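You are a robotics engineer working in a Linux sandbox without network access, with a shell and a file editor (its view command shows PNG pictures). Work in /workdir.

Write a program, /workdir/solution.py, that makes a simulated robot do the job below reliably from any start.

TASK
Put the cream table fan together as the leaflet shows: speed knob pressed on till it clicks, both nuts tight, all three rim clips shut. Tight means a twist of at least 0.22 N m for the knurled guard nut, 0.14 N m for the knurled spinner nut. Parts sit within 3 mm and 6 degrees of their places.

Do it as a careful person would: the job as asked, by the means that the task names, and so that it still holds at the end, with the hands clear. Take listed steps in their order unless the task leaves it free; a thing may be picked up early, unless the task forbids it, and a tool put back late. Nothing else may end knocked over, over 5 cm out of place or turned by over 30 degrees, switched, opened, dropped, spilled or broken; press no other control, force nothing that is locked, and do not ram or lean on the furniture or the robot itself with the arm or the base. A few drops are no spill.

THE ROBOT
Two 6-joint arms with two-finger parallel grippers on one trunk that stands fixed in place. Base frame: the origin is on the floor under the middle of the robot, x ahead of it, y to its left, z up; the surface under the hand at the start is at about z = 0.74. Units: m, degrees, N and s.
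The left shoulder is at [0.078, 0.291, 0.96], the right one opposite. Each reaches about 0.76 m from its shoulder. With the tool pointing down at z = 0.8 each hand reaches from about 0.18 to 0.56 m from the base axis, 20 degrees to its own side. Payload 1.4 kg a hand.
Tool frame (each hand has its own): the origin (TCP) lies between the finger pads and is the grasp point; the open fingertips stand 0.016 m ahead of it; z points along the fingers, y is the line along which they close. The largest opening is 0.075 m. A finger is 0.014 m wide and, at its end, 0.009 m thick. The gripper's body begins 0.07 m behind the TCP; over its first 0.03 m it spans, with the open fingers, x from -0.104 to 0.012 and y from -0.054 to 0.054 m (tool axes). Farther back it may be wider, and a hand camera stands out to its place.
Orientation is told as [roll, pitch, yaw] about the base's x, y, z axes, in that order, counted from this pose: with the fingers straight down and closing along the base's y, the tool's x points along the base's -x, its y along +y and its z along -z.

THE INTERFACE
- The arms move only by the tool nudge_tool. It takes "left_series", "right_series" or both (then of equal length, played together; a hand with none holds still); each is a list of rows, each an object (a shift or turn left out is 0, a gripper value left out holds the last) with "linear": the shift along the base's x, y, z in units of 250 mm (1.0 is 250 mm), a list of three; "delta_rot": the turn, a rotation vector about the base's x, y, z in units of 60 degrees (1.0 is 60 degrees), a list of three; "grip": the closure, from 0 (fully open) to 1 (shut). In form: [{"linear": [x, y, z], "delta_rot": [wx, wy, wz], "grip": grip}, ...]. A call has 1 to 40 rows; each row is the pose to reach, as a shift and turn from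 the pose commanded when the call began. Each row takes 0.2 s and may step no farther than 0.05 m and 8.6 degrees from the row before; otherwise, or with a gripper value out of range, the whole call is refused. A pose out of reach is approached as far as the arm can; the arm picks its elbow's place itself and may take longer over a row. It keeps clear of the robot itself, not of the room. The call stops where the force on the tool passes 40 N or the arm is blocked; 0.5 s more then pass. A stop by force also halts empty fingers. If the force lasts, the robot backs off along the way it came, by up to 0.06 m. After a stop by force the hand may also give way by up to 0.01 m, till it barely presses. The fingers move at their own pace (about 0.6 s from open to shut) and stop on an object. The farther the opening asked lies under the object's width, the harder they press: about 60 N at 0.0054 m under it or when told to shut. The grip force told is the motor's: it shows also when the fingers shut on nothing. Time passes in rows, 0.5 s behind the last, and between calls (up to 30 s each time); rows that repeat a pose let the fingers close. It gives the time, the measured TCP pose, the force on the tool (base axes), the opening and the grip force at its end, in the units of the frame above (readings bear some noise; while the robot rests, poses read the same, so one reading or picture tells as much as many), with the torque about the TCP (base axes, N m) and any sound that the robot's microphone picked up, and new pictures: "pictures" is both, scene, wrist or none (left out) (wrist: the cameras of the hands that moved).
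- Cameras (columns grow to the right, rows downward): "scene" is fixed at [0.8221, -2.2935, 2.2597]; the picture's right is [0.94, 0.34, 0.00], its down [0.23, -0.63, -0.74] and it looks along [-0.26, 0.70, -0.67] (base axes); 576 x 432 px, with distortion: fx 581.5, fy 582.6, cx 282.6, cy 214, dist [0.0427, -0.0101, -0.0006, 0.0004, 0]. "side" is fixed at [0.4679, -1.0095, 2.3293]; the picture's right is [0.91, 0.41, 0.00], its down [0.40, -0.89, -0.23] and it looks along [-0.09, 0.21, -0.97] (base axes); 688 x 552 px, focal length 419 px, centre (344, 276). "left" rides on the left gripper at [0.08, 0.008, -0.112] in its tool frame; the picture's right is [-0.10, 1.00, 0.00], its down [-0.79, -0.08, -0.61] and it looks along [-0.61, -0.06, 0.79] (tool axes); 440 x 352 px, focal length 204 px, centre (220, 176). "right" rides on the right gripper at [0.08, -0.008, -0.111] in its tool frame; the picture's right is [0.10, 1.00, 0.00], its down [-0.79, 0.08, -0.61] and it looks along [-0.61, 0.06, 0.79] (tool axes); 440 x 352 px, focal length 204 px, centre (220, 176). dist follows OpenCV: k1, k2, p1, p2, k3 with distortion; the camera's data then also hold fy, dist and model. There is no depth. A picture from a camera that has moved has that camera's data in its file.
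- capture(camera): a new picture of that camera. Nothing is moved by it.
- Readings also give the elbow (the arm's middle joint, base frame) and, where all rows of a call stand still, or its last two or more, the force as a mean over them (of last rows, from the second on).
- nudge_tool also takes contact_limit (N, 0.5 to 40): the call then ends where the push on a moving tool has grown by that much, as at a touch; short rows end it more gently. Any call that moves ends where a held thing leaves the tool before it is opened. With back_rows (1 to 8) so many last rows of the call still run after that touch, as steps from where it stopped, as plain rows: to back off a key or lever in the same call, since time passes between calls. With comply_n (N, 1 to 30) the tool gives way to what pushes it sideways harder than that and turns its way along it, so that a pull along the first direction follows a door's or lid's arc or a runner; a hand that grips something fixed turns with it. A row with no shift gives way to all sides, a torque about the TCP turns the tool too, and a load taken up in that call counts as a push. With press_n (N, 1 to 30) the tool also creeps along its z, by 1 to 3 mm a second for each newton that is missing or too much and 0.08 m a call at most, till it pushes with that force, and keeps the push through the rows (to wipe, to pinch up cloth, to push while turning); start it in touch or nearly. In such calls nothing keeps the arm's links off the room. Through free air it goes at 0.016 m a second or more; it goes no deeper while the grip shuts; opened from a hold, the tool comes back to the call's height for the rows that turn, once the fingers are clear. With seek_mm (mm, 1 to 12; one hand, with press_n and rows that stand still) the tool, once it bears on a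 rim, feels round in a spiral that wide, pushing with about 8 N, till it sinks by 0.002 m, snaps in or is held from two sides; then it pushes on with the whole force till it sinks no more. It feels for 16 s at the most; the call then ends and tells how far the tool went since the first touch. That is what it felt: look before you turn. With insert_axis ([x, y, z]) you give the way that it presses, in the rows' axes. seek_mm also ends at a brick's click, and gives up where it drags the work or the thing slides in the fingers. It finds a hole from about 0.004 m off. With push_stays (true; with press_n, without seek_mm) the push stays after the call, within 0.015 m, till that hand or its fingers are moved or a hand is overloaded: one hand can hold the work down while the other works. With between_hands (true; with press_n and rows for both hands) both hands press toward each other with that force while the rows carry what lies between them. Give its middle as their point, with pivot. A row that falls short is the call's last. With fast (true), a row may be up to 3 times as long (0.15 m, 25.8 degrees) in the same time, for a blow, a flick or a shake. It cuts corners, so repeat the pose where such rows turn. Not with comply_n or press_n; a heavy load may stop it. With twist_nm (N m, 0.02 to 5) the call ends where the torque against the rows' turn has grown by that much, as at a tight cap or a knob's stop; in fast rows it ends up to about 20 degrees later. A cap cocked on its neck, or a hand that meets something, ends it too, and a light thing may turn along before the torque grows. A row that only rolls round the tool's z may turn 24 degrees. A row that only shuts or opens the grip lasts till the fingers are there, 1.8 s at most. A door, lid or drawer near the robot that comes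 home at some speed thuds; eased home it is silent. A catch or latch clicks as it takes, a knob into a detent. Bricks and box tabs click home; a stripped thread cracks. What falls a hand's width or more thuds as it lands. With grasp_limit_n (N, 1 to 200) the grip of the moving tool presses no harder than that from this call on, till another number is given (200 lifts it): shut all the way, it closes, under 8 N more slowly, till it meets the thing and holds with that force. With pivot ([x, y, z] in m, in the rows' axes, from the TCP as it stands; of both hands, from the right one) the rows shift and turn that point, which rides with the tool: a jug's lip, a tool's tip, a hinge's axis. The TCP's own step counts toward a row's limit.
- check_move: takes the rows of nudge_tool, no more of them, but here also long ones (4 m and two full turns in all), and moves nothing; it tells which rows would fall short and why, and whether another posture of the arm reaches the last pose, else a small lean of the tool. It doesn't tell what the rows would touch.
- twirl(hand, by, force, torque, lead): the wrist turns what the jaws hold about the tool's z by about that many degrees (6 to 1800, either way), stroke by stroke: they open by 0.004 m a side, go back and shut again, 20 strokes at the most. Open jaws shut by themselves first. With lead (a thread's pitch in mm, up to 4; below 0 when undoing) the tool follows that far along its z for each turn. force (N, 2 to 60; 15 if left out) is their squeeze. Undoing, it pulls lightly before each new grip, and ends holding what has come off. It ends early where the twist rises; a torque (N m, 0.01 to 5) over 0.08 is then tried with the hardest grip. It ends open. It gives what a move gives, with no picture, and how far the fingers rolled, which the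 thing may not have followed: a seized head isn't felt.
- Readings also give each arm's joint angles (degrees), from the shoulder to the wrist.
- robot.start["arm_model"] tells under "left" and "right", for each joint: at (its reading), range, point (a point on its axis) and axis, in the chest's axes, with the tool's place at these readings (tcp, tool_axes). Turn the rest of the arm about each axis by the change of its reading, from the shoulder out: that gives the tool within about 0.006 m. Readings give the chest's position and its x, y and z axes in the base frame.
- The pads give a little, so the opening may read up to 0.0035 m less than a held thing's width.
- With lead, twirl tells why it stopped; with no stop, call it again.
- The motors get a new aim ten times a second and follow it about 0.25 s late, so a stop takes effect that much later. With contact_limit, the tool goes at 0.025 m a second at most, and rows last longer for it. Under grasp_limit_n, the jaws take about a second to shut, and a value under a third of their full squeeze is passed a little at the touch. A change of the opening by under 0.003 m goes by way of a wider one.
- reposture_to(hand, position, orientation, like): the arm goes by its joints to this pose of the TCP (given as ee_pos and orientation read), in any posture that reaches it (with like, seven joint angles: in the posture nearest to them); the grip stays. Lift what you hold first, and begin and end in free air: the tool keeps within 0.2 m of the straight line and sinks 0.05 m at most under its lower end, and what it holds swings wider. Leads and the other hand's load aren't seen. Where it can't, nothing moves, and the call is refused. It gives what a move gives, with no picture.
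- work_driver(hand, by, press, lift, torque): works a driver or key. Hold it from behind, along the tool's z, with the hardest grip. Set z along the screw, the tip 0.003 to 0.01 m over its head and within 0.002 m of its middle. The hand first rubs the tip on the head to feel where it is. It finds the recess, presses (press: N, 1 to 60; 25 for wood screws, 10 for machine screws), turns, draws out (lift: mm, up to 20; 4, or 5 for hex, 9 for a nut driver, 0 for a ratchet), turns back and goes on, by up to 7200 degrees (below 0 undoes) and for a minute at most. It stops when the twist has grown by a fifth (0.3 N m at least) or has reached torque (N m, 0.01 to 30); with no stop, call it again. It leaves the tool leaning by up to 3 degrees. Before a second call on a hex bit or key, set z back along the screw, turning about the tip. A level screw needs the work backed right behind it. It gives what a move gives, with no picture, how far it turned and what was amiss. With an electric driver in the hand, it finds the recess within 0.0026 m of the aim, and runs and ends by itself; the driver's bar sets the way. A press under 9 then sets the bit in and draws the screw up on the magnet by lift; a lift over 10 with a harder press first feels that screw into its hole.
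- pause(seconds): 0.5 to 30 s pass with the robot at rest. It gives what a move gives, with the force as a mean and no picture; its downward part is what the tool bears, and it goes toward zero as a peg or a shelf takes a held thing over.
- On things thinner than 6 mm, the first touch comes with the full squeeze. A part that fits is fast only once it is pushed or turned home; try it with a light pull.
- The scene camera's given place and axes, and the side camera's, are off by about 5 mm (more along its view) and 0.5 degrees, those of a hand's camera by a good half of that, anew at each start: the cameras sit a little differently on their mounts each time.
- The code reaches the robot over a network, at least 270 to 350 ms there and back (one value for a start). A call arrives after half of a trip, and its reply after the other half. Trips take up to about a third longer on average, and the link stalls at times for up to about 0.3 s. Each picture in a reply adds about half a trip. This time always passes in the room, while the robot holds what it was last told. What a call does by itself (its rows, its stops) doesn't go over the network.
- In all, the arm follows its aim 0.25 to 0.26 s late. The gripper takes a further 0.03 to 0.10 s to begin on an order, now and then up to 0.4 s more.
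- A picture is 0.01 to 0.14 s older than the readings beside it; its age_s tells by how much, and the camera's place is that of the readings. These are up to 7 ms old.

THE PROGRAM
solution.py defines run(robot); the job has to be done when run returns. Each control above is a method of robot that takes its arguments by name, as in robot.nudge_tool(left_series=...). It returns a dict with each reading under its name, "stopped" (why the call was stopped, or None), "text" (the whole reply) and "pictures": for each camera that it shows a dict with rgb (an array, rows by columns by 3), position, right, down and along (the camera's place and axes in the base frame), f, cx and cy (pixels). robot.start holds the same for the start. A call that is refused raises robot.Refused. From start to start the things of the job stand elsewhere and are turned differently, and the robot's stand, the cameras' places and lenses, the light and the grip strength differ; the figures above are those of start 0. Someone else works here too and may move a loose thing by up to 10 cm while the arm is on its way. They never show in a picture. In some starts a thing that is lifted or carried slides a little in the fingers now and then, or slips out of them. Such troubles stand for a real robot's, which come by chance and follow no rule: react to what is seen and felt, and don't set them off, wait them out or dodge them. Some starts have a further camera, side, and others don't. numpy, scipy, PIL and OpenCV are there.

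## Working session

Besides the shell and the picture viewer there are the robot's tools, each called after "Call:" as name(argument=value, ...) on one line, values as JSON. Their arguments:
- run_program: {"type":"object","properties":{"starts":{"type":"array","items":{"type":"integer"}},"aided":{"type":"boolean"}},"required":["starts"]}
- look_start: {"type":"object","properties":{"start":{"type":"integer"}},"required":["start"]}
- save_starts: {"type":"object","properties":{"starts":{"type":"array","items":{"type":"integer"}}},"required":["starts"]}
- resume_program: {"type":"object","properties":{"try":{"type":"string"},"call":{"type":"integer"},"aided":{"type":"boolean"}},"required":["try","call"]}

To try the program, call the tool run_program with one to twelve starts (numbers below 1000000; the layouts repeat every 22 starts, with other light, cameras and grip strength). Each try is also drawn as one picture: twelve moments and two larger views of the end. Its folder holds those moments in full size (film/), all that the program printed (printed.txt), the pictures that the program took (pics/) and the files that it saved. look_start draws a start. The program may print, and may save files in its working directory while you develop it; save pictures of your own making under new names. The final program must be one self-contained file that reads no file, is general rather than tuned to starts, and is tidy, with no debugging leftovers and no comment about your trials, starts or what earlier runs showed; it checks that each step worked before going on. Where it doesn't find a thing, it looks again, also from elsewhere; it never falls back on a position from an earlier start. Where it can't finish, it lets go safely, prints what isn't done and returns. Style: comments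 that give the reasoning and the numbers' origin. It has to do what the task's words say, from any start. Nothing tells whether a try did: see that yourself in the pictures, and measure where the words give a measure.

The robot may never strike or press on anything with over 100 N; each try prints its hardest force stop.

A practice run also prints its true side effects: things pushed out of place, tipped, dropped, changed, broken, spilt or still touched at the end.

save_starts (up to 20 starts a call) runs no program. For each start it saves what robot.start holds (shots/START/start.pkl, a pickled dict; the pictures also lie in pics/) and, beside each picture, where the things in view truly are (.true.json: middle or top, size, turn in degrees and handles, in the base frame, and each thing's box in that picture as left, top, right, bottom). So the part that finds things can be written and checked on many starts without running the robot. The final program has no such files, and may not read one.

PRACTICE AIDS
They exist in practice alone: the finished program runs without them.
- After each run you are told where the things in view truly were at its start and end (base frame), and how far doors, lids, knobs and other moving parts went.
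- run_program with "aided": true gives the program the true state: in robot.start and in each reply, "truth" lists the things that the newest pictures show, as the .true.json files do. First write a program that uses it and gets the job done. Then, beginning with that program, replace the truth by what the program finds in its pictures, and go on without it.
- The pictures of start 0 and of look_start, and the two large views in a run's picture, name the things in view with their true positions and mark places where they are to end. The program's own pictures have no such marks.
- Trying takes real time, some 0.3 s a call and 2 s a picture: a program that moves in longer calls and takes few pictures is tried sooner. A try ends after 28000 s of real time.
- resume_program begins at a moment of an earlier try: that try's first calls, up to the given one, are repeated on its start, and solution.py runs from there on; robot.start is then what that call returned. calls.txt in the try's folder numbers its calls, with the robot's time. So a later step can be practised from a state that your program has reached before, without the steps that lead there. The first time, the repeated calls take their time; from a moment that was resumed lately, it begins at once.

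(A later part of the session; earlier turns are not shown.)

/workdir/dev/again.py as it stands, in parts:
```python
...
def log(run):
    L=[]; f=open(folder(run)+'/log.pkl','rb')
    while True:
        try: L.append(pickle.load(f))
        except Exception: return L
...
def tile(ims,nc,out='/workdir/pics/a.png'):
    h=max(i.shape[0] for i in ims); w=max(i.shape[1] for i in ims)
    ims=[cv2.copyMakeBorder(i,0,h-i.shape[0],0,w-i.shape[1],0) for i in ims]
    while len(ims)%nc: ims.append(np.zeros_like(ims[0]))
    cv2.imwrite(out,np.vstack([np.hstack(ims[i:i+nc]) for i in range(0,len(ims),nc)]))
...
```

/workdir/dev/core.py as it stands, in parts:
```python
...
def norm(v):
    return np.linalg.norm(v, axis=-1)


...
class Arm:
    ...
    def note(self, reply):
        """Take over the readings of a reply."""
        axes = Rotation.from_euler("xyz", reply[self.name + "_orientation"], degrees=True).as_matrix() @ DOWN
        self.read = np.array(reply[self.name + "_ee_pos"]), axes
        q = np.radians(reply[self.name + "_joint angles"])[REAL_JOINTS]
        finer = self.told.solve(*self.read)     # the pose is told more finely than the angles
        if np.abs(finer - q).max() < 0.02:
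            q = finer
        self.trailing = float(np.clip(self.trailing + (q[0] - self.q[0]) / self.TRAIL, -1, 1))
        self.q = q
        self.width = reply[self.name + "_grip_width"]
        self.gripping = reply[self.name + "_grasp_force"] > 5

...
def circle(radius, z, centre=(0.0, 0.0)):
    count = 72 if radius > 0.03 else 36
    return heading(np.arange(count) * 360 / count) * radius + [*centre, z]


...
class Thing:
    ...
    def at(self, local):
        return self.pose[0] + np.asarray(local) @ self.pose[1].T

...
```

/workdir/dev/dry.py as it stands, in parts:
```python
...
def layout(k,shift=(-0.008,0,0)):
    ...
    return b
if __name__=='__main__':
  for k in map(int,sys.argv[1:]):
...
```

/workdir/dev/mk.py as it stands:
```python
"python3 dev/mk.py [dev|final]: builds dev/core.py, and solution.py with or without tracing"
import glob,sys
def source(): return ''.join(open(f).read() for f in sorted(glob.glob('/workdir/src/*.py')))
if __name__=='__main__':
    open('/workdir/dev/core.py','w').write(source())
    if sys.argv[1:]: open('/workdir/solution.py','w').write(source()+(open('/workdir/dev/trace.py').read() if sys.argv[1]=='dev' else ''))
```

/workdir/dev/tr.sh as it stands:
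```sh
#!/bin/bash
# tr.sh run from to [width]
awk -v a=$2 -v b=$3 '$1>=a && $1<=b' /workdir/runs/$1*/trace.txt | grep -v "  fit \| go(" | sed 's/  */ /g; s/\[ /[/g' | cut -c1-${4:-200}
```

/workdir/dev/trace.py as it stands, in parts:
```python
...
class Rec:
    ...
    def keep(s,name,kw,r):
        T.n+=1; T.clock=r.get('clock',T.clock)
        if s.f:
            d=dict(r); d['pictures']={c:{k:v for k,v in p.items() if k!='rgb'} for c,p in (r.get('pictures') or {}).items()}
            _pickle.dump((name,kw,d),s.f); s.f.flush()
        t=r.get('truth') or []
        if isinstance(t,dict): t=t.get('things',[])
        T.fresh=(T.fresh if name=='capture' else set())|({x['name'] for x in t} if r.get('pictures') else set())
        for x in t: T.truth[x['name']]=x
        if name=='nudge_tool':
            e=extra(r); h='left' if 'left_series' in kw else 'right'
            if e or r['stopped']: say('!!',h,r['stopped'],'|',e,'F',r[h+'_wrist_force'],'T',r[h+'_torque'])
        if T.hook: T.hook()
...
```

```bash
cd /workdir && ls runs/027*; grep -n "XX\|!!" runs/027*1*/trace.txt | sed 's/  */ /g' | cut -c1-260 | head -60
```

```text
runs/027_start0:
calls.txt
film
film.png
log.pkl
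pics
printed.txt
solution.py
trace.txt

runs/027_start1:
calls.txt
film
film.png
log.pkl
pics
printed.txt
solution.py
trace.txt
146: 129 305 XX track_fan the fan is not where it was
147: 129 305 XX align the fan is not where it was
148: 129 305 XX bring the fan is not where it was
149: 129 305 XX fit_knob the fan is not where it was
205: 184 464 !! right None | the right tool went since the first touch: [0.0001, -0.0005, -0.0003] F [-0.9, -1.3, 11.7] T [0.04, 0.1, 0.01]
208: 186 469 !! right stopped in row 10 (right hand): it sank and bears again, or is held from two sides; the commanded pose is now the measured one | the right tool went since the first touch: [0.0011, 0.0013, -0.0086] | stopped in row 10 (right hand): it san
209: 187 474 !! right stopped in row 10 (right hand): it sank and bears again, or is held from two sides; the commanded pose is now the measured one | the right tool went since the first touch: [0.0002, 0.0003, -0.0007] | stopped in row 10 (right hand): it san
210: 187 474 XX fit_knob the speed knob does not click
272: 250 634 !! right stopped in row 10 (right hand): it sank and bears again, or is held from two sides; the commanded pose is now the measured one | the right tool went since the first touch: [-0.0013, -0.0014, -0.0105] | heard: snap | stopped in row 10 (rig
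361: 331 793 XX confirm the guard nut is not where it was
362: 331 793 XX pick the guard nut is not where it was
363: 331 793 XX fetch the guard nut is not where it was
364: 331 793 XX fit_guard_nut the guard nut is not where it was
415: 379 906 !! left stopped in row 13 (left hand): the held thing left the tool; the commanded pose is now the measured one | heard: thud | stopped in row 13 (left hand): the held thing left the tool; the commanded pose is now the measured one F [3.3, -2.3, 1
416: 379 906 XX go the guard nut has slipped out of the fingers
417: 379 906 XX bring the guard nut has slipped out of the fingers
418: 379 906 XX start_nut the guard nut has slipped out of the fingers
419: 379 906 XX fit_guard_nut the guard nut has slipped out of the fingers
454: 406 969 !! left stopped in row 10 (left hand): the held thing left the tool; the commanded pose is now the measured one | stopped in row 10 (left hand): the held thing left the tool; the commanded pose is now the measured one F [0.6, -0.1, 1.0] T [-0.03, 
455: 406 969 XX go the guard nut has slipped out of the fingers
456: 406 969 XX bring the guard nut has slipped out of the fingers
457: 406 969 XX start_nut the guard nut has slipped out of the fingers
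458: 406 969 XX fit_guard_nut the guard nut has slipped out of the fingers
745: 656 1586 !! left stopped in row 17 (left hand): the torque grew by the amount asked; the commanded pose is now the measured one | stopped in row 17 (left hand): the torque grew by the amount asked; the commanded pose is now the measured one F [0.5, -1.1, 
755: 663 1601 !! left stopped in row 11 (left hand): the torque grew by the amount asked; the commanded pose is now the measured one | stopped in row 11 (left hand): the torque grew by the amount asked; the commanded pose is now the measured one F [0.2, -1.2, 
1080: 955 2272 !! right stopped in row 3 (right hand): the torque grew by the amount asked; the commanded pose is now the measured one | stopped in row 3 (right hand): the torque grew by the amount asked; the commanded pose is now the measured one F [-1.0, 0.3
1090: 962 2286 !! right stopped in row 14 (right hand): the torque grew by the amount asked; the commanded pose is now the measured one | stopped in row 14 (right hand): the torque grew by the amount asked; the commanded pose is now the measured one F [-0.1, 0
1111: 976 2310 !! right stopped in row 5 (right hand): the held thing left the tool; the commanded pose is now the measured one | stopped in row 5 (right hand): the held thing left the tool; the commanded pose is now the measured one F [-0.1, 0.9, -1.4] T [0.0
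1112: 976 2310 XX pick the front guard has slipped out of the fingers
1113: 976 2310 XX fetch the front guard has slipped out of the fingers
1114: 976 2310 XX fit_front_guard the front guard has slipped out of the fingers
1143:1002 2375 !! left stopped in row 5 (left hand): the held thing left the tool; the commanded pose is now the measured one | stopped in row 5 (left hand): the held thing left the tool; the commanded pose is now the measured one F [-2.5, 0.5, 0.2] T [-0.05, 
1144:1002 2375 XX pick the front guard has slipped out of the fingers
1145:1002 2375 XX fetch the front guard has slipped out of the fingers
1146:1002 2375 XX fit_front_guard the front guard has slipped out of the fingers
1196:1042 2464 XX track_fan the fan is not where it was
1197:1042 2464 XX align the fan is not where it was
1198:1042 2464 XX bring the fan is not where it was
1199:1042 2464 XX fit_front_guard the fan is not where it was
1227:1069 2552 XX confirm the front guard is not where it was
1228:1069 2552 XX pick the front guard is not where it was
1229:1069 2552 XX fetch the front guard is not where it was
1230:1069 2552 XX fit_front_guard the front guard is not where it was
1290:1138 2701 XX find_again the front guard is not to be seen
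1348:1204 2848 XX find_again the front guard is not to be seen
1406:1270 2995 XX find_again the front guard is not to be seen
```

```bash
cd /workdir && dev/tr.sh 027_start1 365 410 230; dev/tr.sh 027_start1 965 1003 230; cat runs/027_start1/printed.txt | tail -30
```

```text
 366 884 grip(left,0.0682) -> {} w68.1 F0.2 
 367 886 = -> True cpu13
 367 886 pick(guard nut,Plan(1.62 left row7 way26 turn140))
 371 892 refit(guard nut,(v),(0.004,0.004,0.001,0,0,3),(8,6,4,3,2,1.5)) -> True [442.3 121.1 740.1] y-9.6 t0.0 err[-0.2 -2.3 0.1] tt0 
 371 892 confirm(guard nut,(v)) -> None [442.3 121.1 740.1] y-9.6 t0.0 err[-0.2 -2.3 0.1] tt0 
 373 894 refit(guard nut,(v),(0.002,0.002,0.001,0,0,3),(8,6,4,3,2,1.5)) -> True [441.8 120.3 740.5] y-9.6 t0.0 err[-0.8 -3. 0.5] tt0 
 373 894 confirm(guard nut,(v),0.002) -> None [441.8 120.3 740.5] y-9.6 t0.0 err[-0.8 -3. 0.5] tt0 
 374 896 settle(left,[0.444 0.126 0.762],.) -> 0.0006634 
 375 898 grip(left,0,40) -> {} w43.7 F34.1 
 377 900 track_load(left,(v)) -> None [441.4 120.6 782.4] y-9.6 t0.7 err[-1.1 -2.8 1.4] tt1 
 377 900 = -> Plan(1.62 left row7 way26 turn140) cpu14
 377 900 start_nut(left,([0. 0. 0.151],.),0.163,100,0.0638)
 377 900 bring(left,([0. 0. 0.151],.),0.0638,0.0163)
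 379 906 !! left stopped in row 13 (left hand): the held thing left the tool; the commanded pose is now the measured one | heard: thud | stopped in row 13 (left hand): the held thing left the tool; the commanded pose is now the me
 379 906 XX go the guard nut has slipped out of the fingers
 379 906 XX bring the guard nut has slipped out of the fingers
 379 906 XX start_nut the guard nut has slipped out of the fingers
 379 906 XX fit_guard_nut the guard nut has slipped out of the fingers
 379 906 clear_hands()
 380 910 find_again(guard nut)
 382 915 watch(left,[0.475 0.098 0.74 ],f,(0.25,0.31),(guard nut)) -> True 
 386 925 watch(left,[0.475 0.098 0.74 ],f,(0.25,0.31),(guard nut)) -> True 
 390 938 watch(right,[0.475 0.098 0.74 ],f,(0.25,0.31),(guard nut)) -> True 
 393 943 watch(right,[0.475 0.098 0.74 ],f,(0.25,0.31),(guard nut)) -> True 
 395 949 locate(guard nut,(v,v,v,v)) -> True [506.2 202.5 741.3] y-0.0 t0.0 
 395 949 fit_guard_nut()
 395 949 stroke_ease(guard nut,[0. 0. 0.151]) -> (100,{}) 
 395 949 fetch(guard nut,{},None)
 395 949 pick(guard nut,Plan(1.63 left row7 way3 turn10))
 396 952 grip(left,0.0682,30) -> {} w67.6 F0.0 
 399 957 refit(guard nut,(v),(0.004,0.004,0.001,0,0,3),(8,6,4,3,2,1.5)) -> True [506.8 202.5 741.4] y-0.0 t0.0 err[1.3 0.7 1.4] tt0 
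 399 957 confirm(guard nut,(v)) -> None [506.8 202.5 741.4] y-0.0 t0.0 err[1.3 0.7 1.4] tt0 
 401 959 refit(guard nut,(v),(0.002,0.002,0.001,0,0,3),(8,6,4,3,2,1.5)) -> True [507.5 202.8 741.4] y-0.0 t0.0 err[2. 1.1 1.4] tt0 
 401 959 confirm(guard nut,(v),0.002) -> None [507.5 202.8 741.4] y-0.0 t0.0 err[2. 1.1 1.4] tt0 
 402 961 settle(left,[0.502 0.2 0.762],.) -> 0.0007339 
 403 963 grip(left,0,40) -> {} w44.0 F34.9 
 405 965 track_load(left,(v)) -> None [506. 204.6 781.3] y0.1 t0.9 err[1.5 0.8 2.3] tt1 
 405 965 = -> Plan(1.63 left row7 way3 turn10) 
 405 965 start_nut(left,([0. 0. 0.151],.),0.163,100,0.0638)
 405 965 bring(left,([0. 0. 0.151],.),0.0638,0.0163)
 406 969 !! left stopped in row 10 (left hand): the held thing left the tool; the commanded pose is now the measured one | stopped in row 10 (left hand): the held thing left the tool; the commanded pose is now the measured one F [
 406 969 XX go the guard nut has slipped out of the fingers
 406 969 XX bring the guard nut has slipped out of the fingers
 406 969 XX start_nut the guard nut has slipped out of the fingers
 406 969 XX fit_guard_nut the guard nut has slipped out of the fingers
 406 969 clear_hands()
 407 973 find_again(guard nut)
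 409 978 watch(left,[0.552 0.104 0.74 ],f,(0.25,0.31),(guard nut)) -> True 
 965 2290 track_fan((v)) -> None [443.5 -54.4 740.6] y-43.9 t0.0 err[0.3 -1.9 0.6] y-0.5 tt0 
 965 2290 refit(spinner nut,(v),(0.0005,0.0005,0.002,2,2,0)) -> True [443.4 -54.4 933.1] y-0.0 t1.2 err[0.3 -1.7 -1.9] tt0 | on fan [-0. -0. 192.5] true [0.1 -0.3 195. ] y-24 
 965 2290 measure_nut(right,spinner nut,[0. 0. 0.195]) -> -0.002046 
 966 2292 fit_front_guard()
 966 2292 fetch(front guard,{},120)
 966 2292 pick(front guard,Plan(2.11 right row6 way33 turn120))
 967 2294 grip(right,0.0734,30) -> {} w73.3 F0.1 
 971 2301 refit(front guard,(v),(0.004,0.004,0.001,0,0,3),(8,6,4,3,2,1.5)) -> True [286.2 77.4 740.8] y81.9 t0.0 err[-0.1 -0.8 0.8] y-1.6 tt0 
 971 2301 confirm(front guard,(v)) -> None [286.2 77.4 740.8] y81.9 t0.0 err[-0.1 -0.8 0.8] y-1.6 tt0 
 973 2304 refit(front guard,(v),(0.002,0.002,0.001,0,0,3),(8,6,4,3,2,1.5)) -> True [286.3 77.1 740.5] y82.5 t0.0 err[-0. -1.1 0.5] y-1.0 tt0 
 973 2304 confirm(front guard,(v),0.002) -> None [286.3 77.1 740.5] y82.5 t0.0 err[-0. -1.1 0.5] y-1.0 tt0 
 974 2306 settle(right,[0.284 0.074 0.803],.) -> 0.0005953 
 975 2308 grip(right,0,50) -> {} w48.8 F47.2 
 976 2310 !! right stopped in row 5 (right hand): the held thing left the tool; the commanded pose is now the measured one | stopped in row 5 (right hand): the held thing left the tool; the commanded pose is now the measured one F
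 976 2310 XX pick the front guard has slipped out of the fingers
 976 2310 XX fetch the front guard has slipped out of the fingers
 976 2310 XX fit_front_guard the front guard has slipped out of the fingers
 976 2310 clear_hands()
 978 2317 find_again(front guard)
 979 2321 watch(left,[0.285 0.079 0.74 ],f,(0.25,0.31),(front guard)) -> True 
 981 2327 watch(left,[0.285 0.079 0.74 ],f,(0.25,0.31),(front guard)) -> True 
 984 2339 watch(right,[0.285 0.079 0.74 ],f,(0.25,0.31),(front guard)) -> True 
 987 2347 watch(right,[0.285 0.079 0.74 ],f,(0.25,0.31),(front guard)) -> True 
 990 2353 locate(front guard,(v,v,v,v)) -> True [281.3 73.5 739.6] y84.3 t0.0 
 990 2353 fit_front_guard()
 990 2353 fetch(front guard,{},120)
 990 2353 pick(front guard,Plan(2.00 left row8 way15 turn240))
 991 2356 grip(left,0.0734,30) -> {} w73.8 F0.0 
 994 2362 refit(front guard,(v),(0.004,0.004,0.001,0,0,3),(8,6,4,3,2,1.5)) -> True [280.7 72.8 740.7] y84.1 t0.0 err[-0.6 -0.6 0.7] y0.5 tt0 
 994 2362 confirm(front guard,(v)) -> None [280.7 72.8 740.7] y84.1 t0.0 err[-0.6 -0.6 0.7] y0.5 tt0 
 996 2365 refit(front guard,(v),(0.002,0.002,0.001,0,0,3),(8,6,4,3,2,1.5)) -> True [281.2 72.8 740.7] y84.8 t0.0 err[0. -0.5 0.7] y1.2 tt0 
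 996 2365 confirm(front guard,(v),0.002) -> None [281.2 72.8 740.7] y84.8 t0.0 err[0. -0.5 0.7] y1.2 tt0 
1000 2371 settle(left,[0.285 0.079 0.803],.) -> 0.0009195 
1001 2373 grip(left,0,50) -> {} w48.7 F47.3 
1002 2375 !! left stopped in row 5 (left hand): the held thing left the tool; the commanded pose is now the measured one | stopped in row 5 (left hand): the held thing left the tool; the commanded pose is now the measured one F [-
1002 2375 XX pick the front guard has slipped out of the fingers
1002 2375 XX fetch the front guard has slipped out of the fingers
1002 2375 XX fit_front_guard the front guard has slipped out of the fingers
1002 2375 clear_hands()
fit_knob: the fan is not where it was
fit_knob: the speed knob does not click
fit_guard_nut: the guard nut is not where it was
fit_guard_nut: the guard nut has slipped out of the fingers
fit_guard_nut: the guard nut has slipped out of the fingers
fit_front_guard: the front guard has slipped out of the fingers
fit_front_guard: the front guard has slipped out of the fingers
fit_front_guard: the fan is not where it was
fit_front_guard: the front guard is not where it was
fit_front_guard: the front guard is not to be seen
Giving up: the front guard is not to be seen. Not done: the front guard, the rim clips.
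clear_hands: the front guard is not to be seen
clear_hands: the front guard is not to be seen
The hands could not be cleared.
calls 1270 clock 2995.4 real 2093 cpu 272
```

```bash
cd /workdir && cat > /tmp/a.py <<'E'
import sys; sys.path.insert(0,'dev')
from again import *
L=log('027_start1')
for ks,h in (((375,376,378,379),'left'),((403,404,406),'left'),((975,976),'right'),((1001,1002),'left')):
    for k in ks:
        n,kw,r=L[k]
        rows=kw.get(h+'_series',[])
        print(k,n,len(rows),{a:b for a,b in kw.items() if 'series' not in a},r.get('clock'),r.get(h+'_ee_pos'),r.get(h+'_grip_width'),r.get(h+'_grasp_force'),r.get(h+'_wrist_force'),r['stopped'])
        if r['stopped']:
            print(np.round([x['linear'] for x in rows],3).T*250); print(r['text'][:100].replace('\n',' | '))
E
python3 /tmp/a.py; dev/tr.sh 027_start1 1015 1045 200; dev/tr.sh 027_start1 415 440 200 | grep -v watch
```

```text
375 nudge_tool 3 {'grasp_limit_n': 40} 898.1 [0.4422, 0.1326, 0.7609] 0.0437 34.1 [-0.9, 1.0, 0.2] None
376 nudge_tool 6 {} 900.1 [0.4429, 0.1339, 0.8023] 0.0437 34.4 [-0.1, 0.2, -0.8] None
378 nudge_tool 3 {} 902.8 [0.4435, 0.1368, 0.8104] 0.0437 33.6 [-2.7, 0.1, 0.1] None
379 nudge_tool 19 {} 906.1 [0.4731, 0.1055, 1.0155] 0.0027 0.3 [3.3, -2.3, 1.0] stopped in row 13 (left hand): the held thing left the tool; the commanded pose is now the measured one
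[[   6.75   18.     26.     31.5    33.75   33.5    30.25   30.5    30.
    29.     27.5    25.25   22.75   19.5    15.75   11.25    6.25    3.5
     3.5 ]
 [   3.25   10.25   17.75   25.75   34.     43.     51.25   35.     17.25
    -2.25  -23.    -45.    -68.25  -92.25 -116.75 -141.75 -167.   -179.5
  -179.5 ]
 [  15.75   48.     81.    114.5   148.    181.75  214.25  211.25  208.5
   206.    203.5   201.    198.5   195.75  193.    190.5   188.    187.
   187.  ]]
clock: 906.1 | left_ee_pos: [0.4731, 0.1055, 1.0155] | left_orientation: [5.7, -25.5, -47.6] | left_wrist_
403 nudge_tool 3 {'grasp_limit_n': 40} 963.2 [0.502, 0.2073, 0.7553] 0.044 34.9 [1.7, -0.6, 1.0] None
404 nudge_tool 6 {} 965.2 [0.5008, 0.2099, 0.7947] 0.044 34.6 [-0.1, 0.6, -1.1] None
406 nudge_tool 15 {} 968.7 [0.5472, 0.1149, 0.9702] 0.0061 0.1 [0.6, -0.1, 1.0] stopped in row 10 (left hand): the held thing left the tool; the commanded pose is now the measured one
[[   8.5    24.5    38.5    50.     59.5    62.25   51.75   39.     23.75
     6.25   -9.    -27.    -47.25  -58.5   -58.5 ]
 [  -3.75  -12.5   -20.75  -28.5   -35.5   -48.75  -78.   -106.   -132.75
  -158.   -186.5  -213.75 -239.   -251.   -251.  ]
 [  13.25   40.25   68.75   98.    128.5   153.5   164.    174.5   185.25
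   196.    197.75  198.5   199.    199.25  199.25]]
clock: 968.7 | left_ee_pos: [0.5472, 0.1149, 0.9702] | left_orientation: [-15.6, -36.9, 28.2] | left_wrist
975 nudge_tool 3 {'grasp_limit_n': 50} 2307.6 [0.2774, 0.0908, 0.813] 0.0488 47.2 [-0.2, -0.8, 0.8] None
976 nudge_tool 5 {} 2310.0 [0.2784, 0.0912, 0.8511] 0.0018 0.0 [-0.1, 0.9, -1.4] stopped in row 5 (right hand): the held thing left the tool; the commanded pose is now the measured one
[[ 0.75  1.25  1.75  2.    2.  ]
 [ 1.75  1.75  1.75  1.5   1.5 ]
 [ 6.75 21.25 35.5  42.5  42.5 ]]
clock: 2310.0 | left_ee_pos: [0.2597, 0.3802, 1.0289] | left_orientation: [-2.6, -6.7, 19.1] | left_wrist_
1001 nudge_tool 3 {'grasp_limit_n': 50} 2373.0 [0.2853, 0.0826, 0.8066] 0.0487 47.3 [0.0, -0.1, 0.4] None
1002 nudge_tool 5 {} 2375.4 [0.2837, 0.0844, 0.8431] 0.0018 0.0 [-2.5, 0.5, 0.2] stopped in row 5 (left hand): the held thing left the tool; the commanded pose is now the measured one
[[-0.75 -0.5  -0.5  -0.25 -0.25]
 [ 0.25  0.5   0.5   0.75  0.75]
 [ 6.5  20.   33.5  40.25 40.25]]
clock: 2375.4 | left_ee_pos: [0.2837, 0.0844, 0.8431] | left_orientation: [-3.9, -43.3, -119.0] | left_wri
1016 2418 locate(front guard,(v,v,v,v)) -> True [279.3 75. 739.8] y83.8 t0.0 
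1016 2418 fit_front_guard()
1016 2418 fetch(front guard,{},120)
1016 2418 pick(front guard,Plan(1.99 right row8 way0 turn120))
1017 2421 grip(right,0.0734,30) -> {} w73.7 F0.2 
1020 2430 refit(front guard,(v),(0.004,0.004,0.001,0,0,3),(8,6,4,3,2,1.5)) -> True [279.5 73.6 741.1] y82.5 t0.0 err[0.2 -1.7 1.1] y-1.1 tt0 
1020 2430 confirm(front guard,(v)) -> None [279.5 73.6 741.1] y82.5 t0.0 err[0.2 -1.7 1.1] y-1.1 tt0 
1022 2432 refit(front guard,(v),(0.002,0.002,0.001,0,0,3),(8,6,4,3,2,1.5)) -> True [279.4 73.9 740.6] y83.0 t0.0 err[0.1 -1.5 0.6] y-0.6 tt0 
1022 2432 confirm(front guard,(v),0.002) -> None [279.4 73.9 740.6] y83.0 t0.0 err[0.1 -1.5 0.6] y-0.6 tt0 
1026 2438 settle(right,[0.278 0.067 0.803],.) -> 0.0007264 
1027 2440 grip(right,0,50) -> {} w48.4 F48.0 
1029 2442 track_load(right,(v)) -> None [277.4 69.8 773.6] y82.4 t0.4 err[0.2 -1.6 3.6] y-0.2 tt1 
1029 2442 = -> Plan(1.99 right row8 way0 turn120) 
1029 2442 bring(right,([0. 0. 0.181],.),0.0445,0.01)
1032 2455 watch(left,[0.443 -0.054 0.932],f) -> True 
1032 2455 align(right,([0. 0. 0.181],.),0.0445,True,0.002)
1034 2455 track_fan((v,v)) -> None [444.2 -53. 741. ] y-44.1 t0.0 err[1. -0.6 1. ] y-0.7 tt0 
1034 2455 track_load(right,(v,v)) -> None [442.7 -57.1 959.5] y89.7 t1.6 err[0.6 -2.4 4.5] y14.2 tt2 | on fan [1.8 -4. 218.5] true [0.7 -2.4 215. ] y-1 
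1036 2459 settle(right,[0.441 -0.06 1.029],.) -> 0.001697 
1038 2459 track_fan((v,v)) -> None [443.8 -53.1 741.2] y-44.2 t0.0 err[0.6 -0.7 1.2] y-0.8 tt0 
1038 2459 track_load(right,(v,v)) -> None [443.1 -54. 965.4] y88.0 t0.3 err[1. -1.3 0.4] y26.5 tt1 | on fan [0.2 -1.1 224.3] true [-0.6 -0.9 225. ] y-15 
1039 2462 settle(right,[0.439 -0.06 1.029],.) -> 0.001116 
1040 2464 align(right,([0. 0. 0.181],.),0.01,True,0.0007)
1042 2464 XX track_fan the fan is not where it was
1042 2464 XX align the fan is not where it was
1042 2464 XX bring the fan is not where it was
1042 2464 XX fit_front_guard the fan is not where it was
1042 2464 clear_hands()
1042 2464 lift_off(right,([-0. -0.001 0.193],.),0.03175)
1043 2468 = -> False 
1045 2471 grip(right,0.0734) -> {} w73.1 F0.1 
 421 1010 locate(guard nut,(v,v,v,v)) -> False [552.2 104. 740. ] y-12.8 t0.0 
```

```bash
cd /workdir && tail -50 runs/024_start1/printed.txt | cut -c1-220; cat runs/024_start1/solution.py | head -60
```

```text
([0.449, -0.047, 0.945], -61.0, 0, [0.935, 0.954]) ([0.429, -0.069, 0.841], -43.0, 0, [0.74, 0.943])
front guard right 2.2600000000000002 6 9 0.0
 refit front guard [-0.9 -1.3  0.8] yaw -36.6 tilt 0.0 0.78 452 [0.1 0.1 0.2]
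gripped p [283.7  73.  802.9] F [0.2 0.9 1.3] T [ 0.01  0.03 -0.02] w 48.7 None 
moved by grip [0. 2. 0.]
 refit front guard [-0.2  4.6 -0.4] yaw -36.1 tilt 0.3 0.58 391 [0.1 0.2 0.1]
right 30.0
 refit front guard [ 0.4 -1.1  0.3] yaw -43.5 tilt 0.7 0.61 415 [0.1 0.1 0.1]
watch True
 head [0.5 1.3 0.9] -44.0 0.49 387
 refit front guard [-0.7 -1.   0.1] yaw -44.2 tilt 2.2 0.65 780 [0.1 0.1 0.1]
0.0007512935753816228 [-0.5 -0.4 11.4]
 head [-0.2  0.1  0.2] -44.0 0.47 355
 refit front guard [ 0.3 -0.3 -0.3] yaw -43.9 tilt 0.3 0.66 794 [0.1 0.1 0.1]
0.0008010476195926502 [ 0.2  0.8 12.5]
down p [439.4 -57.1 994.5] F [ 1.  -0.1 -0.2] T [-0.02  0.   -0.01] w 48.7 None 
[ -0.5   1.1 190.9] ([0.448, -0.046, 0.961], -43.0, 0, [0.932, 0.989])
down p [439.8 -58.1 989.5] F [-0.4  0.  -0.1] T [ 0.02 -0.02 -0.01] w 48.7 None 
[ -0.1  -0.2 185.9] ([0.448, -0.047, 0.956], -43.0, 1, [0.926, 0.985])
down p [440.2 -57.6 985.7] F [ 0.4 -0.6 -0.8] T [ 0.   -0.01  0.02] w 48.7 None 
[  0.3   0.3 182.1] ([0.448, -0.046, 0.951], -43.0, 1, [0.922, 0.981])
down p [440.2 -57.6 985.2] F [ 0.3  0.4 -0.1] T [ 0.01 -0.03 -0.03] w 48.7 None 
[  0.2   0.3 181.6] ([0.448, -0.046, 0.951], -43.0, 1, [0.922, 0.98])
down p [440.7 -57.4 983.1] F [ 0.3 -0.6  0. ] T [ 0.02 -0.02 -0.02] w 48.7 None 
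[  0.8   0.9 179.6] ([0.449, -0.046, 0.949], -43.0, 0, [0.921, 0.977])
down p [440.5 -57.4 983. ] F [1.  0.7 1.7] T [ 0.06  0.12 -0.01] w 48.7 None 
[  0.8   1.  179.5] ([0.449, -0.046, 0.949], -43.0, 0, [0.921, 0.977])
([0.449, -0.046, 0.949], -43.0, 0, [0.921, 0.977])
saved f1 after 45 calls of this run
True
True
True
True
True
True
import sys
sys.path.insert(0,'/workdir/dev')
from steps import *
def run(robot):
    b=start(robot,'sp1')
    try: go(b)
    finally: b.robot.save()
def go(b):
    g=b.front; arm=b.right; print(tr(b,b.spinner),tr(b,b.fan))
    p,R=arm.pose(); b.line(arm,p-0.03*R[:,2]+0.015*UP,step=0.015); b.park(arm)
    b.fan.pose[0][2]=TABLE
    for t,z in ((b.rear,FACE),(b.nut,.151),(b.propeller,.169),(b.spinner,.1945)): t.pose=(b.fan.at([0,0,z]),t.pose[1])
    arm,sh,lean=b.fetch(g,[0,0,0.1815],0.05,120); print(arm.name,lean)
    seat=b.bring(arm,g,[0,0,0.1815],sh,0.045,0.012,-0.5)
    for h in (0.008,0.004,0.002,0,-0.002,-0.004):
        b.line(arm,*b.hand_for(g,seat(h)),lead=b.lag(arm),step=0.002); say(b,arm,'down'); print(mm(g.p-b.fan.p),tr(b,g))
    b.lean_on(arm); b.let_go(arm,g,park=False); print(tr(b,g))
    b.park(b.other(arm)); b.park(arm); g.pose=seat(0); save(b,'f1')
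    for a,c in ((b.left,210),(b.right,210),(b.right,330)):
        t=g.at(spin(c)@[0.1,0,0])
        for s in (1,-1):
            tang=heading(g.yaw+c+90*s)
            print(b.watch(a,t,distances=(0.11,0.13,0.16),liking=lambda v:2*(v@tang),but=[g,b.rear])); b.look(a)
        b.park(a)
```

```bash
cd /workdir && grep -h "track_load\|pick(" runs/027_start*/trace.txt | sed 's/  */ /g; s/\[ /[/g' | cut -c1-190
```

```text
 55 112 pick(speed knob,Plan(1.80 right row7 way7 turn10))
 68 153 track_load(right,(v)) -> None [419.1 209.7 775.3] y-0.3 t1.0 err[2.7 4.6 1.3] tt1 
 74 166 track_load(right,(v,v)) -> None [383.6 -116.7 795.7] y-31.4 t1.6 err[3.2 4.3 -2.3] tt0 | on fan [0. -97.9 55.3] true [-1. -103.6 58. ] y52 
 77 169 track_load(right,(v,v)) -> None [383.5 -116.4 778.7] y-31.0 t0.7 err[4.1 4.6 -3.3] tt2 | on fan [0.7 -97.5 38.3] true [-1.8 -104.3 42. ] y53 
 93 200 pick(speed knob,Plan(1.40 left row8 way5 turn10))
 105 222 track_load(left,(v)) -> None [386.6 -118. 799.1] y-31.3 t1.8 err[1.3 -0.2 -1.9] tt0 | on fan [4.3 -97. 58.5] true [1.9 -98. 61. ] y53 
 111 232 track_load(left,(v,v)) -> None [380.8 -116.2 795.9] y-31.7 t0.9 err[1.5 0.8 -2.1] tt2 | on fan [-3.2 -100.3 56. ] true [-3.2 -101.3 58. ] y53 
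 114 234 track_load(left,(v,v)) -> None [383.5 -115.8 793.7] y-31.3 t0.9 err[1.2 1.2 -2.3] tt2 | on fan [-1.8 -98.3 53.8] true [-1. -99.3 56. ] y53 
 117 237 track_load(left,(v,v)) -> None [386.6 -117.7 782.1] y-30.8 t0.6 err[1.3 1.2 -1.9] tt1 | on fan [1.7 -98. 42.3] true [2.6 -98.7 44. ] y53 
 123 244 track_load(left,(v,v)) -> None [385.4 -116.3 777. ] y-30.8 t0.4 err[1.1 0.6 -2. ] tt1 | on fan [-0.2 -97.2 37. ] true [0.5 -97.9 39. ] y54 
 136 322 pick(speed knob,Plan(1.76 right row8 way4 turn20))
 109 235 pick(speed knob,Plan(1.02 right row6 way3 turn70))
 122 288 track_load(right,(v)) -> None [460.8 106.5 774.2] y-0.0 t0.5 err[1.8 0.5 0.2] tt1 
 158 382 pick(speed knob,Plan(1.30 right row7 way35 turn120))
 170 422 track_load(right,(v)) -> None [459.6 105.8 775.2] y0.2 t0.5 err[1.5 -0.2 1.2] tt1 
 175 435 track_load(right,(v,v)) -> None [376.2 -123. 795.5] y75.9 t0.3 err[0.8 0.1 -0.5] tt1 | on fan [-0.3 -96.9 55.4] true [-1.4 -97.2 56. ] y179 
 178 438 track_load(right,(v,v)) -> None [376.3 -123.2 781. ] y76.3 t0.5 err[1. -0.1 -0. ] tt1 | on fan [-0.4 -97.1 41. ] true [-1.4 -97.2 41. ] y179 
 201 510 pick(speed knob,Plan(1.39 left row0 way33 turn10))
 213 538 track_load(left,(v)) -> None [456.5 104.9 776.8] y0.0 t1.3 err[0.4 -0. 0.8] tt0 
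 219 550 pick(speed knob,Plan(1.37 right row8 way10 turn20))
 233 596 track_load(right,(v)) -> None [421.1 157.7 773.7] y9.8 t0.5 err[0.8 0.8 1.7] tt1 
 240 613 track_load(right,(v,v)) -> None [377.6 -123.7 794.6] y-23.6 t1.1 err[0.3 0.4 -0.4] tt1 | on fan [2. -96.4 54.2] true [1.4 -97.3 55. ] y54 
 243 615 track_load(right,(v,v)) -> None [375.1 -124.6 779.5] y-23.6 t0.1 err[0.8 0.4 0.5] tt1 | on fan [0.7 -98.8 39.3] true [-0.1 -100.1 39. ] y54 
 255 639 pick(rear guard,Plan(2.20 right row2 way8 turn180))
 270 671 track_load(right,(v)) -> None [544.9 -212.9 765.6] y141.6 t5.0 err[-1.2 0.4 12.6] y1.1 tt5 
 276 683 track_load(right,(v,v)) -> None [439.4 -57.4 946.1] y135.5 t2.3 err[-0.7 -1.8 6.1] y0.9 tt3 | on fan [-0.6 -5.2 205.8] true [-0.1 -4.5 200. ] y-2 
 280 686 track_load(right,(v,v)) -> None [442.8 -51.3 958.4] y136.0 t0.3 err[0.6 -1.6 1.4] y0.4 tt0 | on fan [-2.3 1.4 217.8] true [-2.6 1.3 217. ] y-1 
 285 693 track_load(right,(v,v)) -> None [444.5 -54.5 914.3] y135.9 t0.4 err[0.4 -1.7 1.3] y0.3 tt0 | on fan [0.9 0.3 174.3] true [0.9 0.4 173. ] y-1 
 302 722 pick(guard nut,Plan(1.69 left row10 way26 turn350))
 317 760 track_load(left,(v)) -> None [509.7 47.6 779.5] y0.2 t2.1 err[0.1 -0.1 1.5] tt0 
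 325 775 pick(guard nut,Plan(1.67 right row4 way3 turn80))
 351 845 pick(guard nut,Plan(1.64 left row10 way27 turn350))
 360 873 track_load(left,(v)) -> None [450.7 52.6 782.6] y-0.1 t1.6 err[-0.1 -1.5 1.6] tt0 | on fan [-69.6 81.3 41.7] true [-67.7 82.6 41. ] y160 
 367 886 pick(guard nut,Plan(1.62 left row7 way26 turn140))
 377 900 track_load(left,(v)) -> None [441.4 120.6 782.4] y-9.6 t0.7 err[-1.1 -2.8 1.4] tt1 
 395 949 pick(guard nut,Plan(1.63 left row7 way3 turn10))
 405 965 track_load(left,(v)) -> None [506. 204.6 781.3] y0.1 t0.9 err[1.5 0.8 2.3] tt1 
 475 1119 pick(guard nut,Plan(1.49 left row7 way7 turn330))
 485 1137 track_load(left,(v)) -> None [555.8 176.9 778.3] y0.0 t0.4 err[0.9 2.3 2.3] tt0 
 491 1151 track_load(left,(v,v)) -> None [443.9 -52.7 949.3] y-73.9 t1.0 err[0.8 -1. 0.3] tt1 | on fan [-0.4 0.9 207.7] true [-0.5 0.5 209. ] y120 
 495 1156 track_load(left,(v,v)) -> None [443.5 -53.3 916.1] y-74.0 t0.4 err[1.4 -0.6 0.1] tt1 | on fan [0.2 -0.7 175.2] true [-0.6 -0.9 176. ] y120 
 714 1714 pick(propeller,Plan(2.10 left row7 way31 turn20))
 727 1736 track_load(left,(v)) -> None [608.9 38.2 776.4] y34.3 t2.4 err[-6.5 2.2 4.4] y0.7 tt2 
 733 1747 track_load(left,(v,v)) -> None [444.8 -54.4 953.8] y-20.9 t1.1 err[-2.3 2.5 4.8] y-0.4 tt2 | on fan [1.2 0.4 212.2] true [5.8 -0.6 209. ] y23 
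 739 1754 track_load(left,(v,v)) -> None [442.5 -53.8 949.2] y-24.3 t0.7 err[-1.6 3. 2.2] y0.2 tt2 | on fan [-0.8 -1.3 208. ] true [3.6 -2.6 207. ] y19 
 747 1764 track_load(left,(v,v)) -> None [444.9 -54. 950.8] y-24.3 t0.2 err[-2.1 3.8 0.8] y0.1 tt1 | on fan [0.9 0.1 209.8] true [6.5 -1.3 210. ] y19 
 763 1788 pick(spinner nut,Plan(1.90 right row8 way3 turn90))
 778 1816 track_load(right,(v)) -> None [353. 251.3 768.7] y-0.3 t0.1 err[0.3 -1.3 1.7] tt1 
 784 1828 track_load(right,(v,v)) -> None [445.1 -51.2 951.6] y44.6 t1.4 err[-0.1 -1.4 -0.4] tt2 | on fan [-0.7 3. 210.4] true [-0.4 3.3 212. ] y-61 
 788 1832 track_load(right,(v,v)) -> None [443.5 -53.9 952.3] y44.9 t0.4 err[0.4 -1.2 -1.7] tt1 | on fan [-0.3 -0. 211.4] true [0.1 -0.3 214. ] y-61 
 966 2292 pick(front guard,Plan(2.11 right row6 way33 turn120))
 990 2353 pick(front guard,Plan(2.00 left row8 way15 turn240))
1016 2418 pick(front guard,Plan(1.99 right row8 way0 turn120))
1029 2442 track_load(right,(v)) -> None [277.4 69.8 773.6] y82.4 t0.4 err[0.2 -1.6 3.6] y-0.2 tt1 
1034 2455 track_load(right,(v,v)) -> None [442.7 -57.1 959.5] y89.7 t1.6 err[0.6 -2.4 4.5] y14.2 tt2 | on fan [1.8 -4. 218.5] true [0.7 -2.4 215. ] y-1 
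1038 2459 track_load(right,(v,v)) -> None [443.1 -54. 965.4] y88.0 t0.3 err[1. -1.3 0.4] y26.5 tt1 | on fan [0.2 -1.1 224.3] true [-0.6 -0.9 225. ] y-15 
1065 2542 pick(front guard,Plan(2.09 left row7 way25 turn120))
```

```bash
cd /workdir && export OMP_NUM_THREADS=1 OPENBLAS_NUM_THREADS=1 && dev/tr.sh 027_start1 664 716 170 | grep -v "watch"; cat > /tmp/a.py <<'E'
import sys; sys.path.insert(0,'dev')
from again import *
L=log('027_start1')
for k in range(668,700):
    n,kw,r=L[k]
    for h in ('left','right'):
        if h+'_series' in kw: print(k,h,len(kw[h+'_series']),np.round(np.array(kw[h+'_series'][-1]['linear'])*250,1),r[h+'_ee_pos'],r[h+'_orientation'],r[h+'_wrist_force'])
E
python3 /tmp/a.py
```

```text
 665 1604 grip(left,0.0562) -> {} w55.8 F0.0 
 666 1604 track_fan((v)) -> None [443.2 -53.4 741.3] y-44.3 t0.0 err[-0. -1. 1.3] y-0.8 tt0 
 666 1604 refit(guard nut,(v),(0.0005,0.0005,0.002,2,2,0)) -> True [443.1 -53.4 891.8] y0.0 t0.7 err[0. -0.7 -0.2] tt0 | on fan [0. -0. 150.5] true [0.1 -0.3 152. ] y107 
 666 1604 measure_nut(left,guard nut,[0. 0. 0.151]) -> -0.0001575 
 667 1606 fit_propeller()
 667 1606 fetch(propeller,{},None)
 667 1606 plan_drag(f) -> (2.11,left,.,[0.607 -0.005 0.751],[0.544 0.109 0.751]) cpu4
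 667 1606 drag(left,.,[0.607 -0.005 0.751],[0.544 0.109 0.751])
 668 1614 grip(left,0,30) -> {} w0.1 F12.1 
 672 1621 refit(propeller,(v),(0.004,0.004,0.001,0,0,3),(8,6,4,3,2,1.5)) -> True [660.7 -20.1 740.2] y43.4 t0.0 err[-4.3 0.1 0.2] y-0.2 tt0 
 672 1621 confirm(propeller,(v)) -> None [660.7 -20.1 740.2] y43.4 t0.0 err[-4.3 0.1 0.2] y-0.2 tt0 
 675 1626 settle(left,[0.605 0. 0.772],.) -> 0.001593 
 678 1635 find_again(propeller)
 686 1655 locate(propeller,(v,v)) -> True [647.1 -3.9 739.9] y38.7 t0.0 
 686 1655 plan_drag(f) -> (2.095,left,.,[0.595 0.016 0.751],[0.551 0.071 0.751]) cpu4
 686 1655 drag(left,.,[0.595 0.016 0.751],[0.551 0.071 0.751])
 689 1666 refit(propeller,(v),(0.004,0.004,0.001,0,0,3),(8,6,4,3,2,1.5)) -> True [646.9 -4.1 739.9] y38.8 t0.0 err[-4.4 0.8 -0.1] y0.2 tt0 
 689 1666 confirm(propeller,(v)) -> None [646.9 -4.1 739.9] y38.8 t0.0 err[-4.4 0.8 -0.1] y0.2 tt0 
 692 1671 settle(left,[0.594 0.019 0.773],.) -> 0.001717 
 695 1678 find_again(propeller)
 714 1714 locate(propeller,(v,v,v,v)) -> True [611.3 38.3 740.3] y38.5 t0.0 
 714 1714 pick(propeller,Plan(2.10 left row7 way31 turn20))
 715 1717 grip(left,0.0636,30) -> {} w63.1 F0.1 
668 left 3 [0. 0. 0.] [0.4286, -0.0378, 0.9466] [-4.9, -33.8, -8.3] [0.8, -0.1, 1.5]
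669 left 4 [-11.1   4.1  35.9] [0.4173, -0.0334, 0.9795] [-4.5, -33.3, -8.6] [-0.5, 0.3, -0.2]
670 left 16 [ 203.7   59.6 -177. ] [0.6218, 0.0276, 0.8098] [-4.9, -40.8, -53.5] [-1.8, 0.3, 0.4]
671 left 4 [-12.3 -12.4 -13.9] [0.607, 0.0146, 0.7878] [-5.4, -40.3, -53.5] [2.2, -0.7, 0.0]
673 left 4 [  0.1  -3.2 -14.9] [0.612, 0.0104, 0.7844] [-4.3, -41.9, -54.3] [-0.6, -0.5, -0.2]
674 left 4 [ -4.9   1.  -11.5] [0.6057, 0.0128, 0.7687] [-5.2, -40.8, -53.8] [1.0, 0.6, 0.5]
675 left 3 [ 1.4 -1.4  4.2] [0.6067, 0.0101, 0.7738] [-5.2, -40.9, -53.7] [-1.8, 0.5, -0.4]
676 left 6 [  0.3   1.2 -14.9] [0.6083, 0.0097, 0.7653] [-5.1, -41.1, -54.0] [4.2, -3.1, 0.4]
677 left 19 [-65.7 110.9  -2.1] [0.5447, 0.1168, 0.7571] [-4.7, -41.8, -54.7] [1.1, -0.9, 0.8]
678 left 6 [ 5.7 -4.4 27.7] [0.543, 0.1171, 0.7768] [-5.4, -40.6, -53.7] [-0.5, 0.3, -0.3]
679 left 4 [-1.7  0.4 26.8] [0.5416, 0.1178, 0.8034] [-5.8, -40.2, -53.3] [0.2, 0.4, -0.7]
680 left 14 [-28.3 -40.8 122.4] [0.5158, 0.0778, 0.9292] [-7.5, -9.4, 29.1] [4.1, -1.9, 0.8]
681 left 3 [  0.  -11.7 -11.2] [0.5151, 0.0662, 0.9226] [-7.7, -9.3, 29.1] [-3.8, 2.5, -0.5]
683 left 3 [-0.2 12.7 13.5] [0.5153, 0.0764, 0.9292] [-7.2, -9.0, 29.2] [-2.2, 0.0, -1.0]
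684 left 21 [ 53.   42.5 -71.6] [0.5682, 0.1189, 0.864] [8.4, -23.0, -110.4] [-2.4, 1.3, -1.0]
686 left 20 [-308.6  260.1  167.1] [0.2624, 0.3803, 1.0281] [-2.8, -6.6, 18.7] [0.3, -0.9, 0.6]
687 left 19 [ 352.6 -333.8 -219.5] [0.614, 0.0486, 0.8118] [-29.2, -21.3, 6.2] [-1.5, 0.0, -0.1]
688 left 4 [-14.4 -16.6 -13.9] [0.5976, 0.0316, 0.791] [-29.2, -20.4, 6.0] [1.6, -0.2, -2.0]
690 left 4 [ -0.4  -2.3 -16.2] [0.5979, 0.0291, 0.779] [-29.8, -21.7, 6.1] [1.1, -0.8, 1.0]
691 left 3 [-0.7  0.2 -4.2] [0.5986, 0.029, 0.7779] [-29.7, -21.6, 6.1] [-1.1, 1.1, 0.9]
692 left 3 [-1.4  0.3 -3.1] [0.5967, 0.0307, 0.7735] [-29.5, -21.2, 6.1] [-6.5, 1.8, 1.3]
693 left 6 [  1.   -0.5 -12.7] [0.5977, 0.0281, 0.7672] [-29.6, -21.4, 6.0] [-1.4, 1.0, 1.7]
694 left 11 [-45.3  52.5  -1.2] [0.5597, 0.0731, 0.7666] [-30.9, -23.0, 6.4] [0.9, -1.2, 1.9]
695 left 6 [ 9.2 -6.8 33.3] [0.5577, 0.0739, 0.7851] [-29.4, -20.7, 6.3] [0.0, -0.5, 1.3]
696 left 4 [-7.   6.  16.2] [0.5541, 0.0775, 0.8044] [-29.2, -20.4, 6.3] [0.8, -0.8, 0.1]
697 left 7 [-39.7   4.1 113.5] [0.5146, 0.0841, 0.9181] [-13.1, -17.1, 3.3] [0.5, -0.3, 0.4]
698 left 3 [ -0.6 -13.1 -11.2] [0.5127, 0.0713, 0.914] [-12.8, -17.5, 3.1] [-0.8, 0.6, 0.1]
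```

```bash
cd /workdir && export OMP_NUM_THREADS=1 OPENBLAS_NUM_THREADS=1 && python3 dev/mk.py && (timeout 560 python3 dev/dry.py 0 1 2 3 4 5 6 7 8 9 10 > /tmp/d1.txt 2>&1 & timeout 560 python3 dev/dry.py 11 12 13 14 15 16 17 18 19 20 21 > /tmp/d2.txt 2>&1; wait); cat /tmp/d1.txt /tmp/d2.txt
```

```text
0  spe:r1.8/35 rea:r2.2/0 s100 gua:l1.7/30 DRAG:l69 pro:l2.1/35 s100 spi:l1.9/40 fro:l2.1/35 cl3.9 cl4.1 cr4.1 | 241 calls 71 pics 28s
1  spe:r1.8/35 rea:r2.2/0 s100 gua:l1.7/50> gua:r1.7/20 DRAG:l89 pro:l1.9/30 s100 spi:l1.9/40 fro:r2.1/30 cl3.9 cl4.1 cr4.1 | 268 calls 74 pics 46s
2  spe:l1.5/40 rea:r2.2/0 s100 gua:l1.6/35 DRAG:r90 pro:r2.1/35 s100 spi:l1.9/40 fro:r2.1/30 cl3.9 cl4.1 cr4.1 | 246 calls 71 pics 29s
3  spe:l1.8/0> spe:r1.8/35 DRAG:l29 rea:r2.2/0 s100 gua:l1.6/35> gua:r1.6/35 !!! no hand can carry the propeller to the fan | 127 calls 36 pics 17s
4  spe:r1.8/35 rea:r2.2/0 s100 gua:l1.6/40 DRAG:r110 pro:r2.1/35 s100 spi:r1.9/35 fro:r2.1/40 cr4.1 cl3.6 cl4.1 | 251 calls 71 pics 32s
5  spe:l1.8/40 rea:r2.2/0 s100 gua:l1.7/25 pro:l1.6/45 s100 spi:l1.9/35 fro:l2.1/35 cl4.0 cl4.1 cr4.1 | 217 calls 66 pics 32s
6  spe:r1.8/35 rea:r2.2/0 s100 gua:l1.6/30 DRAG:r90 pro:r2.1/35 s100 spi:l1.9/40 fro:l2.1/35 cl3.8 cl4.1 cr4.1 | 248 calls 71 pics 31s
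7  spe:r1.8/35 rea:r2.2/0 s100 gua:r1.7/30 DRAG:r110-w-w pro:r2.1/40 s100 spi:r1.9/35 fro:l2.1/40 cl4.0 cl4.1 cr4.0 | 234 calls 69 pics 29s
8  spe:r1.5/40 rea:r2.2/0 s100 gua:l1.7/50> gua:r1.7/25 DRAG:r89 pro:r2.1/40 s100 spi:r1.9/40 fro:r2.1/30 cl3.8 cl4.1 cr4.1 | 266 calls 74 pics 45s
9  spe:l1.8/35> spe:r1.8/35 rea:r2.2/0 s100 gua:r1.7/30 DRAG:r130-w-w pro:r2.1/40 s100 spi:l1.9/5> spi:r1.9/30 fro:r2.1/30 cl3.6 cr4.1 cr4.1 | 270 calls 75 pics 39s
10  spe:l1.3/45 rea:r2.2/0 s100 gua:l1.7/30> gua:r1.7/25 DRAG:l130-w-w pro:l2.1/40 s100 spi:r1.9/35 fro:r2.1/30 cr2.8 cl4.1 cr4.1 | 252 calls 72 pics 52s
11  spe:l1.8/40 rea:r2.2/0 s100 gua:l1.6/35 DRAG:r110 pro:r2.1/35 s100 spi:r1.9/35 fro:r2.1/30 cl3.9 cl4.1 cr4.1 | 245 calls 71 pics 30s
12  spe:l1.8/35 rea:r2.2/0 s100 gua:l1.6/40 DRAG:l129-w-w pro:l2.1/35 s100 spi:l1.9/50> spi:r1.9/40 fro:r2.1/35 cl3.5 cl4.1 cr4.1 | 256 calls 72 pics 31s
13  spe:l1.8/20> spe:r1.8/35 DRAG:r29 DRAG:l30 rea:r2.2/0 s100 gua:r1.6/40> gua:r1.7/30 DRAG:l70 DRAG:l130 pro:r1.9/40 s100 spi:r1.6/45> spi:r1.9/35 fro:r2.1/35 cl3.8 cl4.1 cr3.8 | 342 calls 95 pics 69s
14  spe:l1.8/40 rea:r2.2/0 s100 gua:l1.6/35 pro:r1.4/45 s100 spi:r1.9/30 fro:r2.1/30 cl3.9 cl4.1 cr4.1 | 226 calls 66 pics 28s
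15  spe:r1.8/35 rea:r2.2/0 s100 gua:l1.6/35 DRAG:r70 pro:r2.1/40 s100 spi:l1.9/40 fro:l2.1/35 cl3.9 cl4.1 cr4.1 | 244 calls 71 pics 28s
16  spe:r1.8/35 s100 spi:l1.8/20> rea:r2.2/0 s100 gua:l1.6/35 DRAG:r90 pro:r2.1/35 s100 spi:l1.8/40 fro:r2.1/30 cl3.9 cl4.1 cr4.1 | 263 calls 74 pics 33s
17  spe:r1.8/35 DRAG:l30 DRAG:l29 DRAG:l29 rea:r2.2/0 s100 gua:r1.7/45> gua:r1.7/30 !!! no hand can carry the propeller to the fan | 141 calls 43 pics 61s
18  spe:r1.8/40 rea:r2.2/0 s100 gua:r1.5/40 DRAG:r190-w-w pro:r2.1/35 s100 spi:r1.9/35 fro:r2.1/35 cl3.7 cr4.1 cr3.9 | 239 calls 69 pics 27s
19  spe:l1.8/40 rea:r2.2/0 s100 gua:r1.6/40 pro:l1.7/45 s100 spi:r1.9/30 fro:r2.1/35 cl3.6 cl4.1 cr4.1 | 232 calls 66 pics 27s
20  spe:l1.8/0> spe:r1.8/35 rea:r1.5/25 s100 gua:l1.7/35> gua:r1.6/30 DRAG:r169-w-w pro:r2.1/35 s100 spi:l1.8/40> spi:r1.8/30 fro:r2.1/30 cl3.8 cl4.1 cr4.0 | 283 calls 78 pics 41s
21  spe:l1.3/45 rea:r2.2/0 s100 gua:r1.6/40 DRAG:r130-w-w pro:r2.0/30 s100 spi:l1.6/45 fro:r2.1/30 cr2.8 cl4.1 cr4.1 | 234 calls 69 pics 42s
```

```bash
cd /workdir && export OMP_NUM_THREADS=1 OPENBLAS_NUM_THREADS=1 && cat > dev/maps.py <<'E'
import sys; sys.path.insert(0,'/workdir/dev')
from dry import *
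from again import tile
def draw(b,label='',sc=420):
    im=np.full((int(.85*sc),int(1.0*sc),3),255,np.uint8)
    px=lambda p:(int((0.5-p[1])*sc),int((0.87-p[0])*sc))
    if b.clutter:
        for p in b.clutter.data[::3]: cv2.circle(im,px(p),1,(150,150,150),-1)
    cv2.polylines(im,[np.array([px(p) for p in b.area])],True,(200,200,200))
    for a in b.arms:
        cv2.circle(im,px(a.shoulder),4,(0,0,0),-1); cv2.circle(im,px(a.shoulder),int(.6*sc),(180,220,180),1)
    for t,c in zip(b.things,[(0,160,200),(120,120,0),(255,100,0),(100,100,100),(0,0,0),(255,0,0),(0,0,255)]):
        for s in t.shape.solids+t.shape.marks:
            cv2.polylines(im,[cv2.convexHull(np.array([px(p) for p in t.at(s)]))],True,c)
    cv2.circle(im,px(b.fan.p),int(.09*sc),(0,200,255),1)
    cv2.putText(im,label,(5,20),0,.6,(0,0,0),2); return im
if __name__=='__main__':
    ims=[]
    for k in map(int,sys.argv[1:]):
        b=layout(k); ims.append(draw(b,str(k)+' %.2f %.2f'%tuple(norm((b.propeller.p-a.shoulder)[:2]) for a in b.arms)))
    tile(ims,4)
E
python3 dev/maps.py 0 1 2 3 4 7 9 10 13 17 18 20
```

```text
(no output)
```

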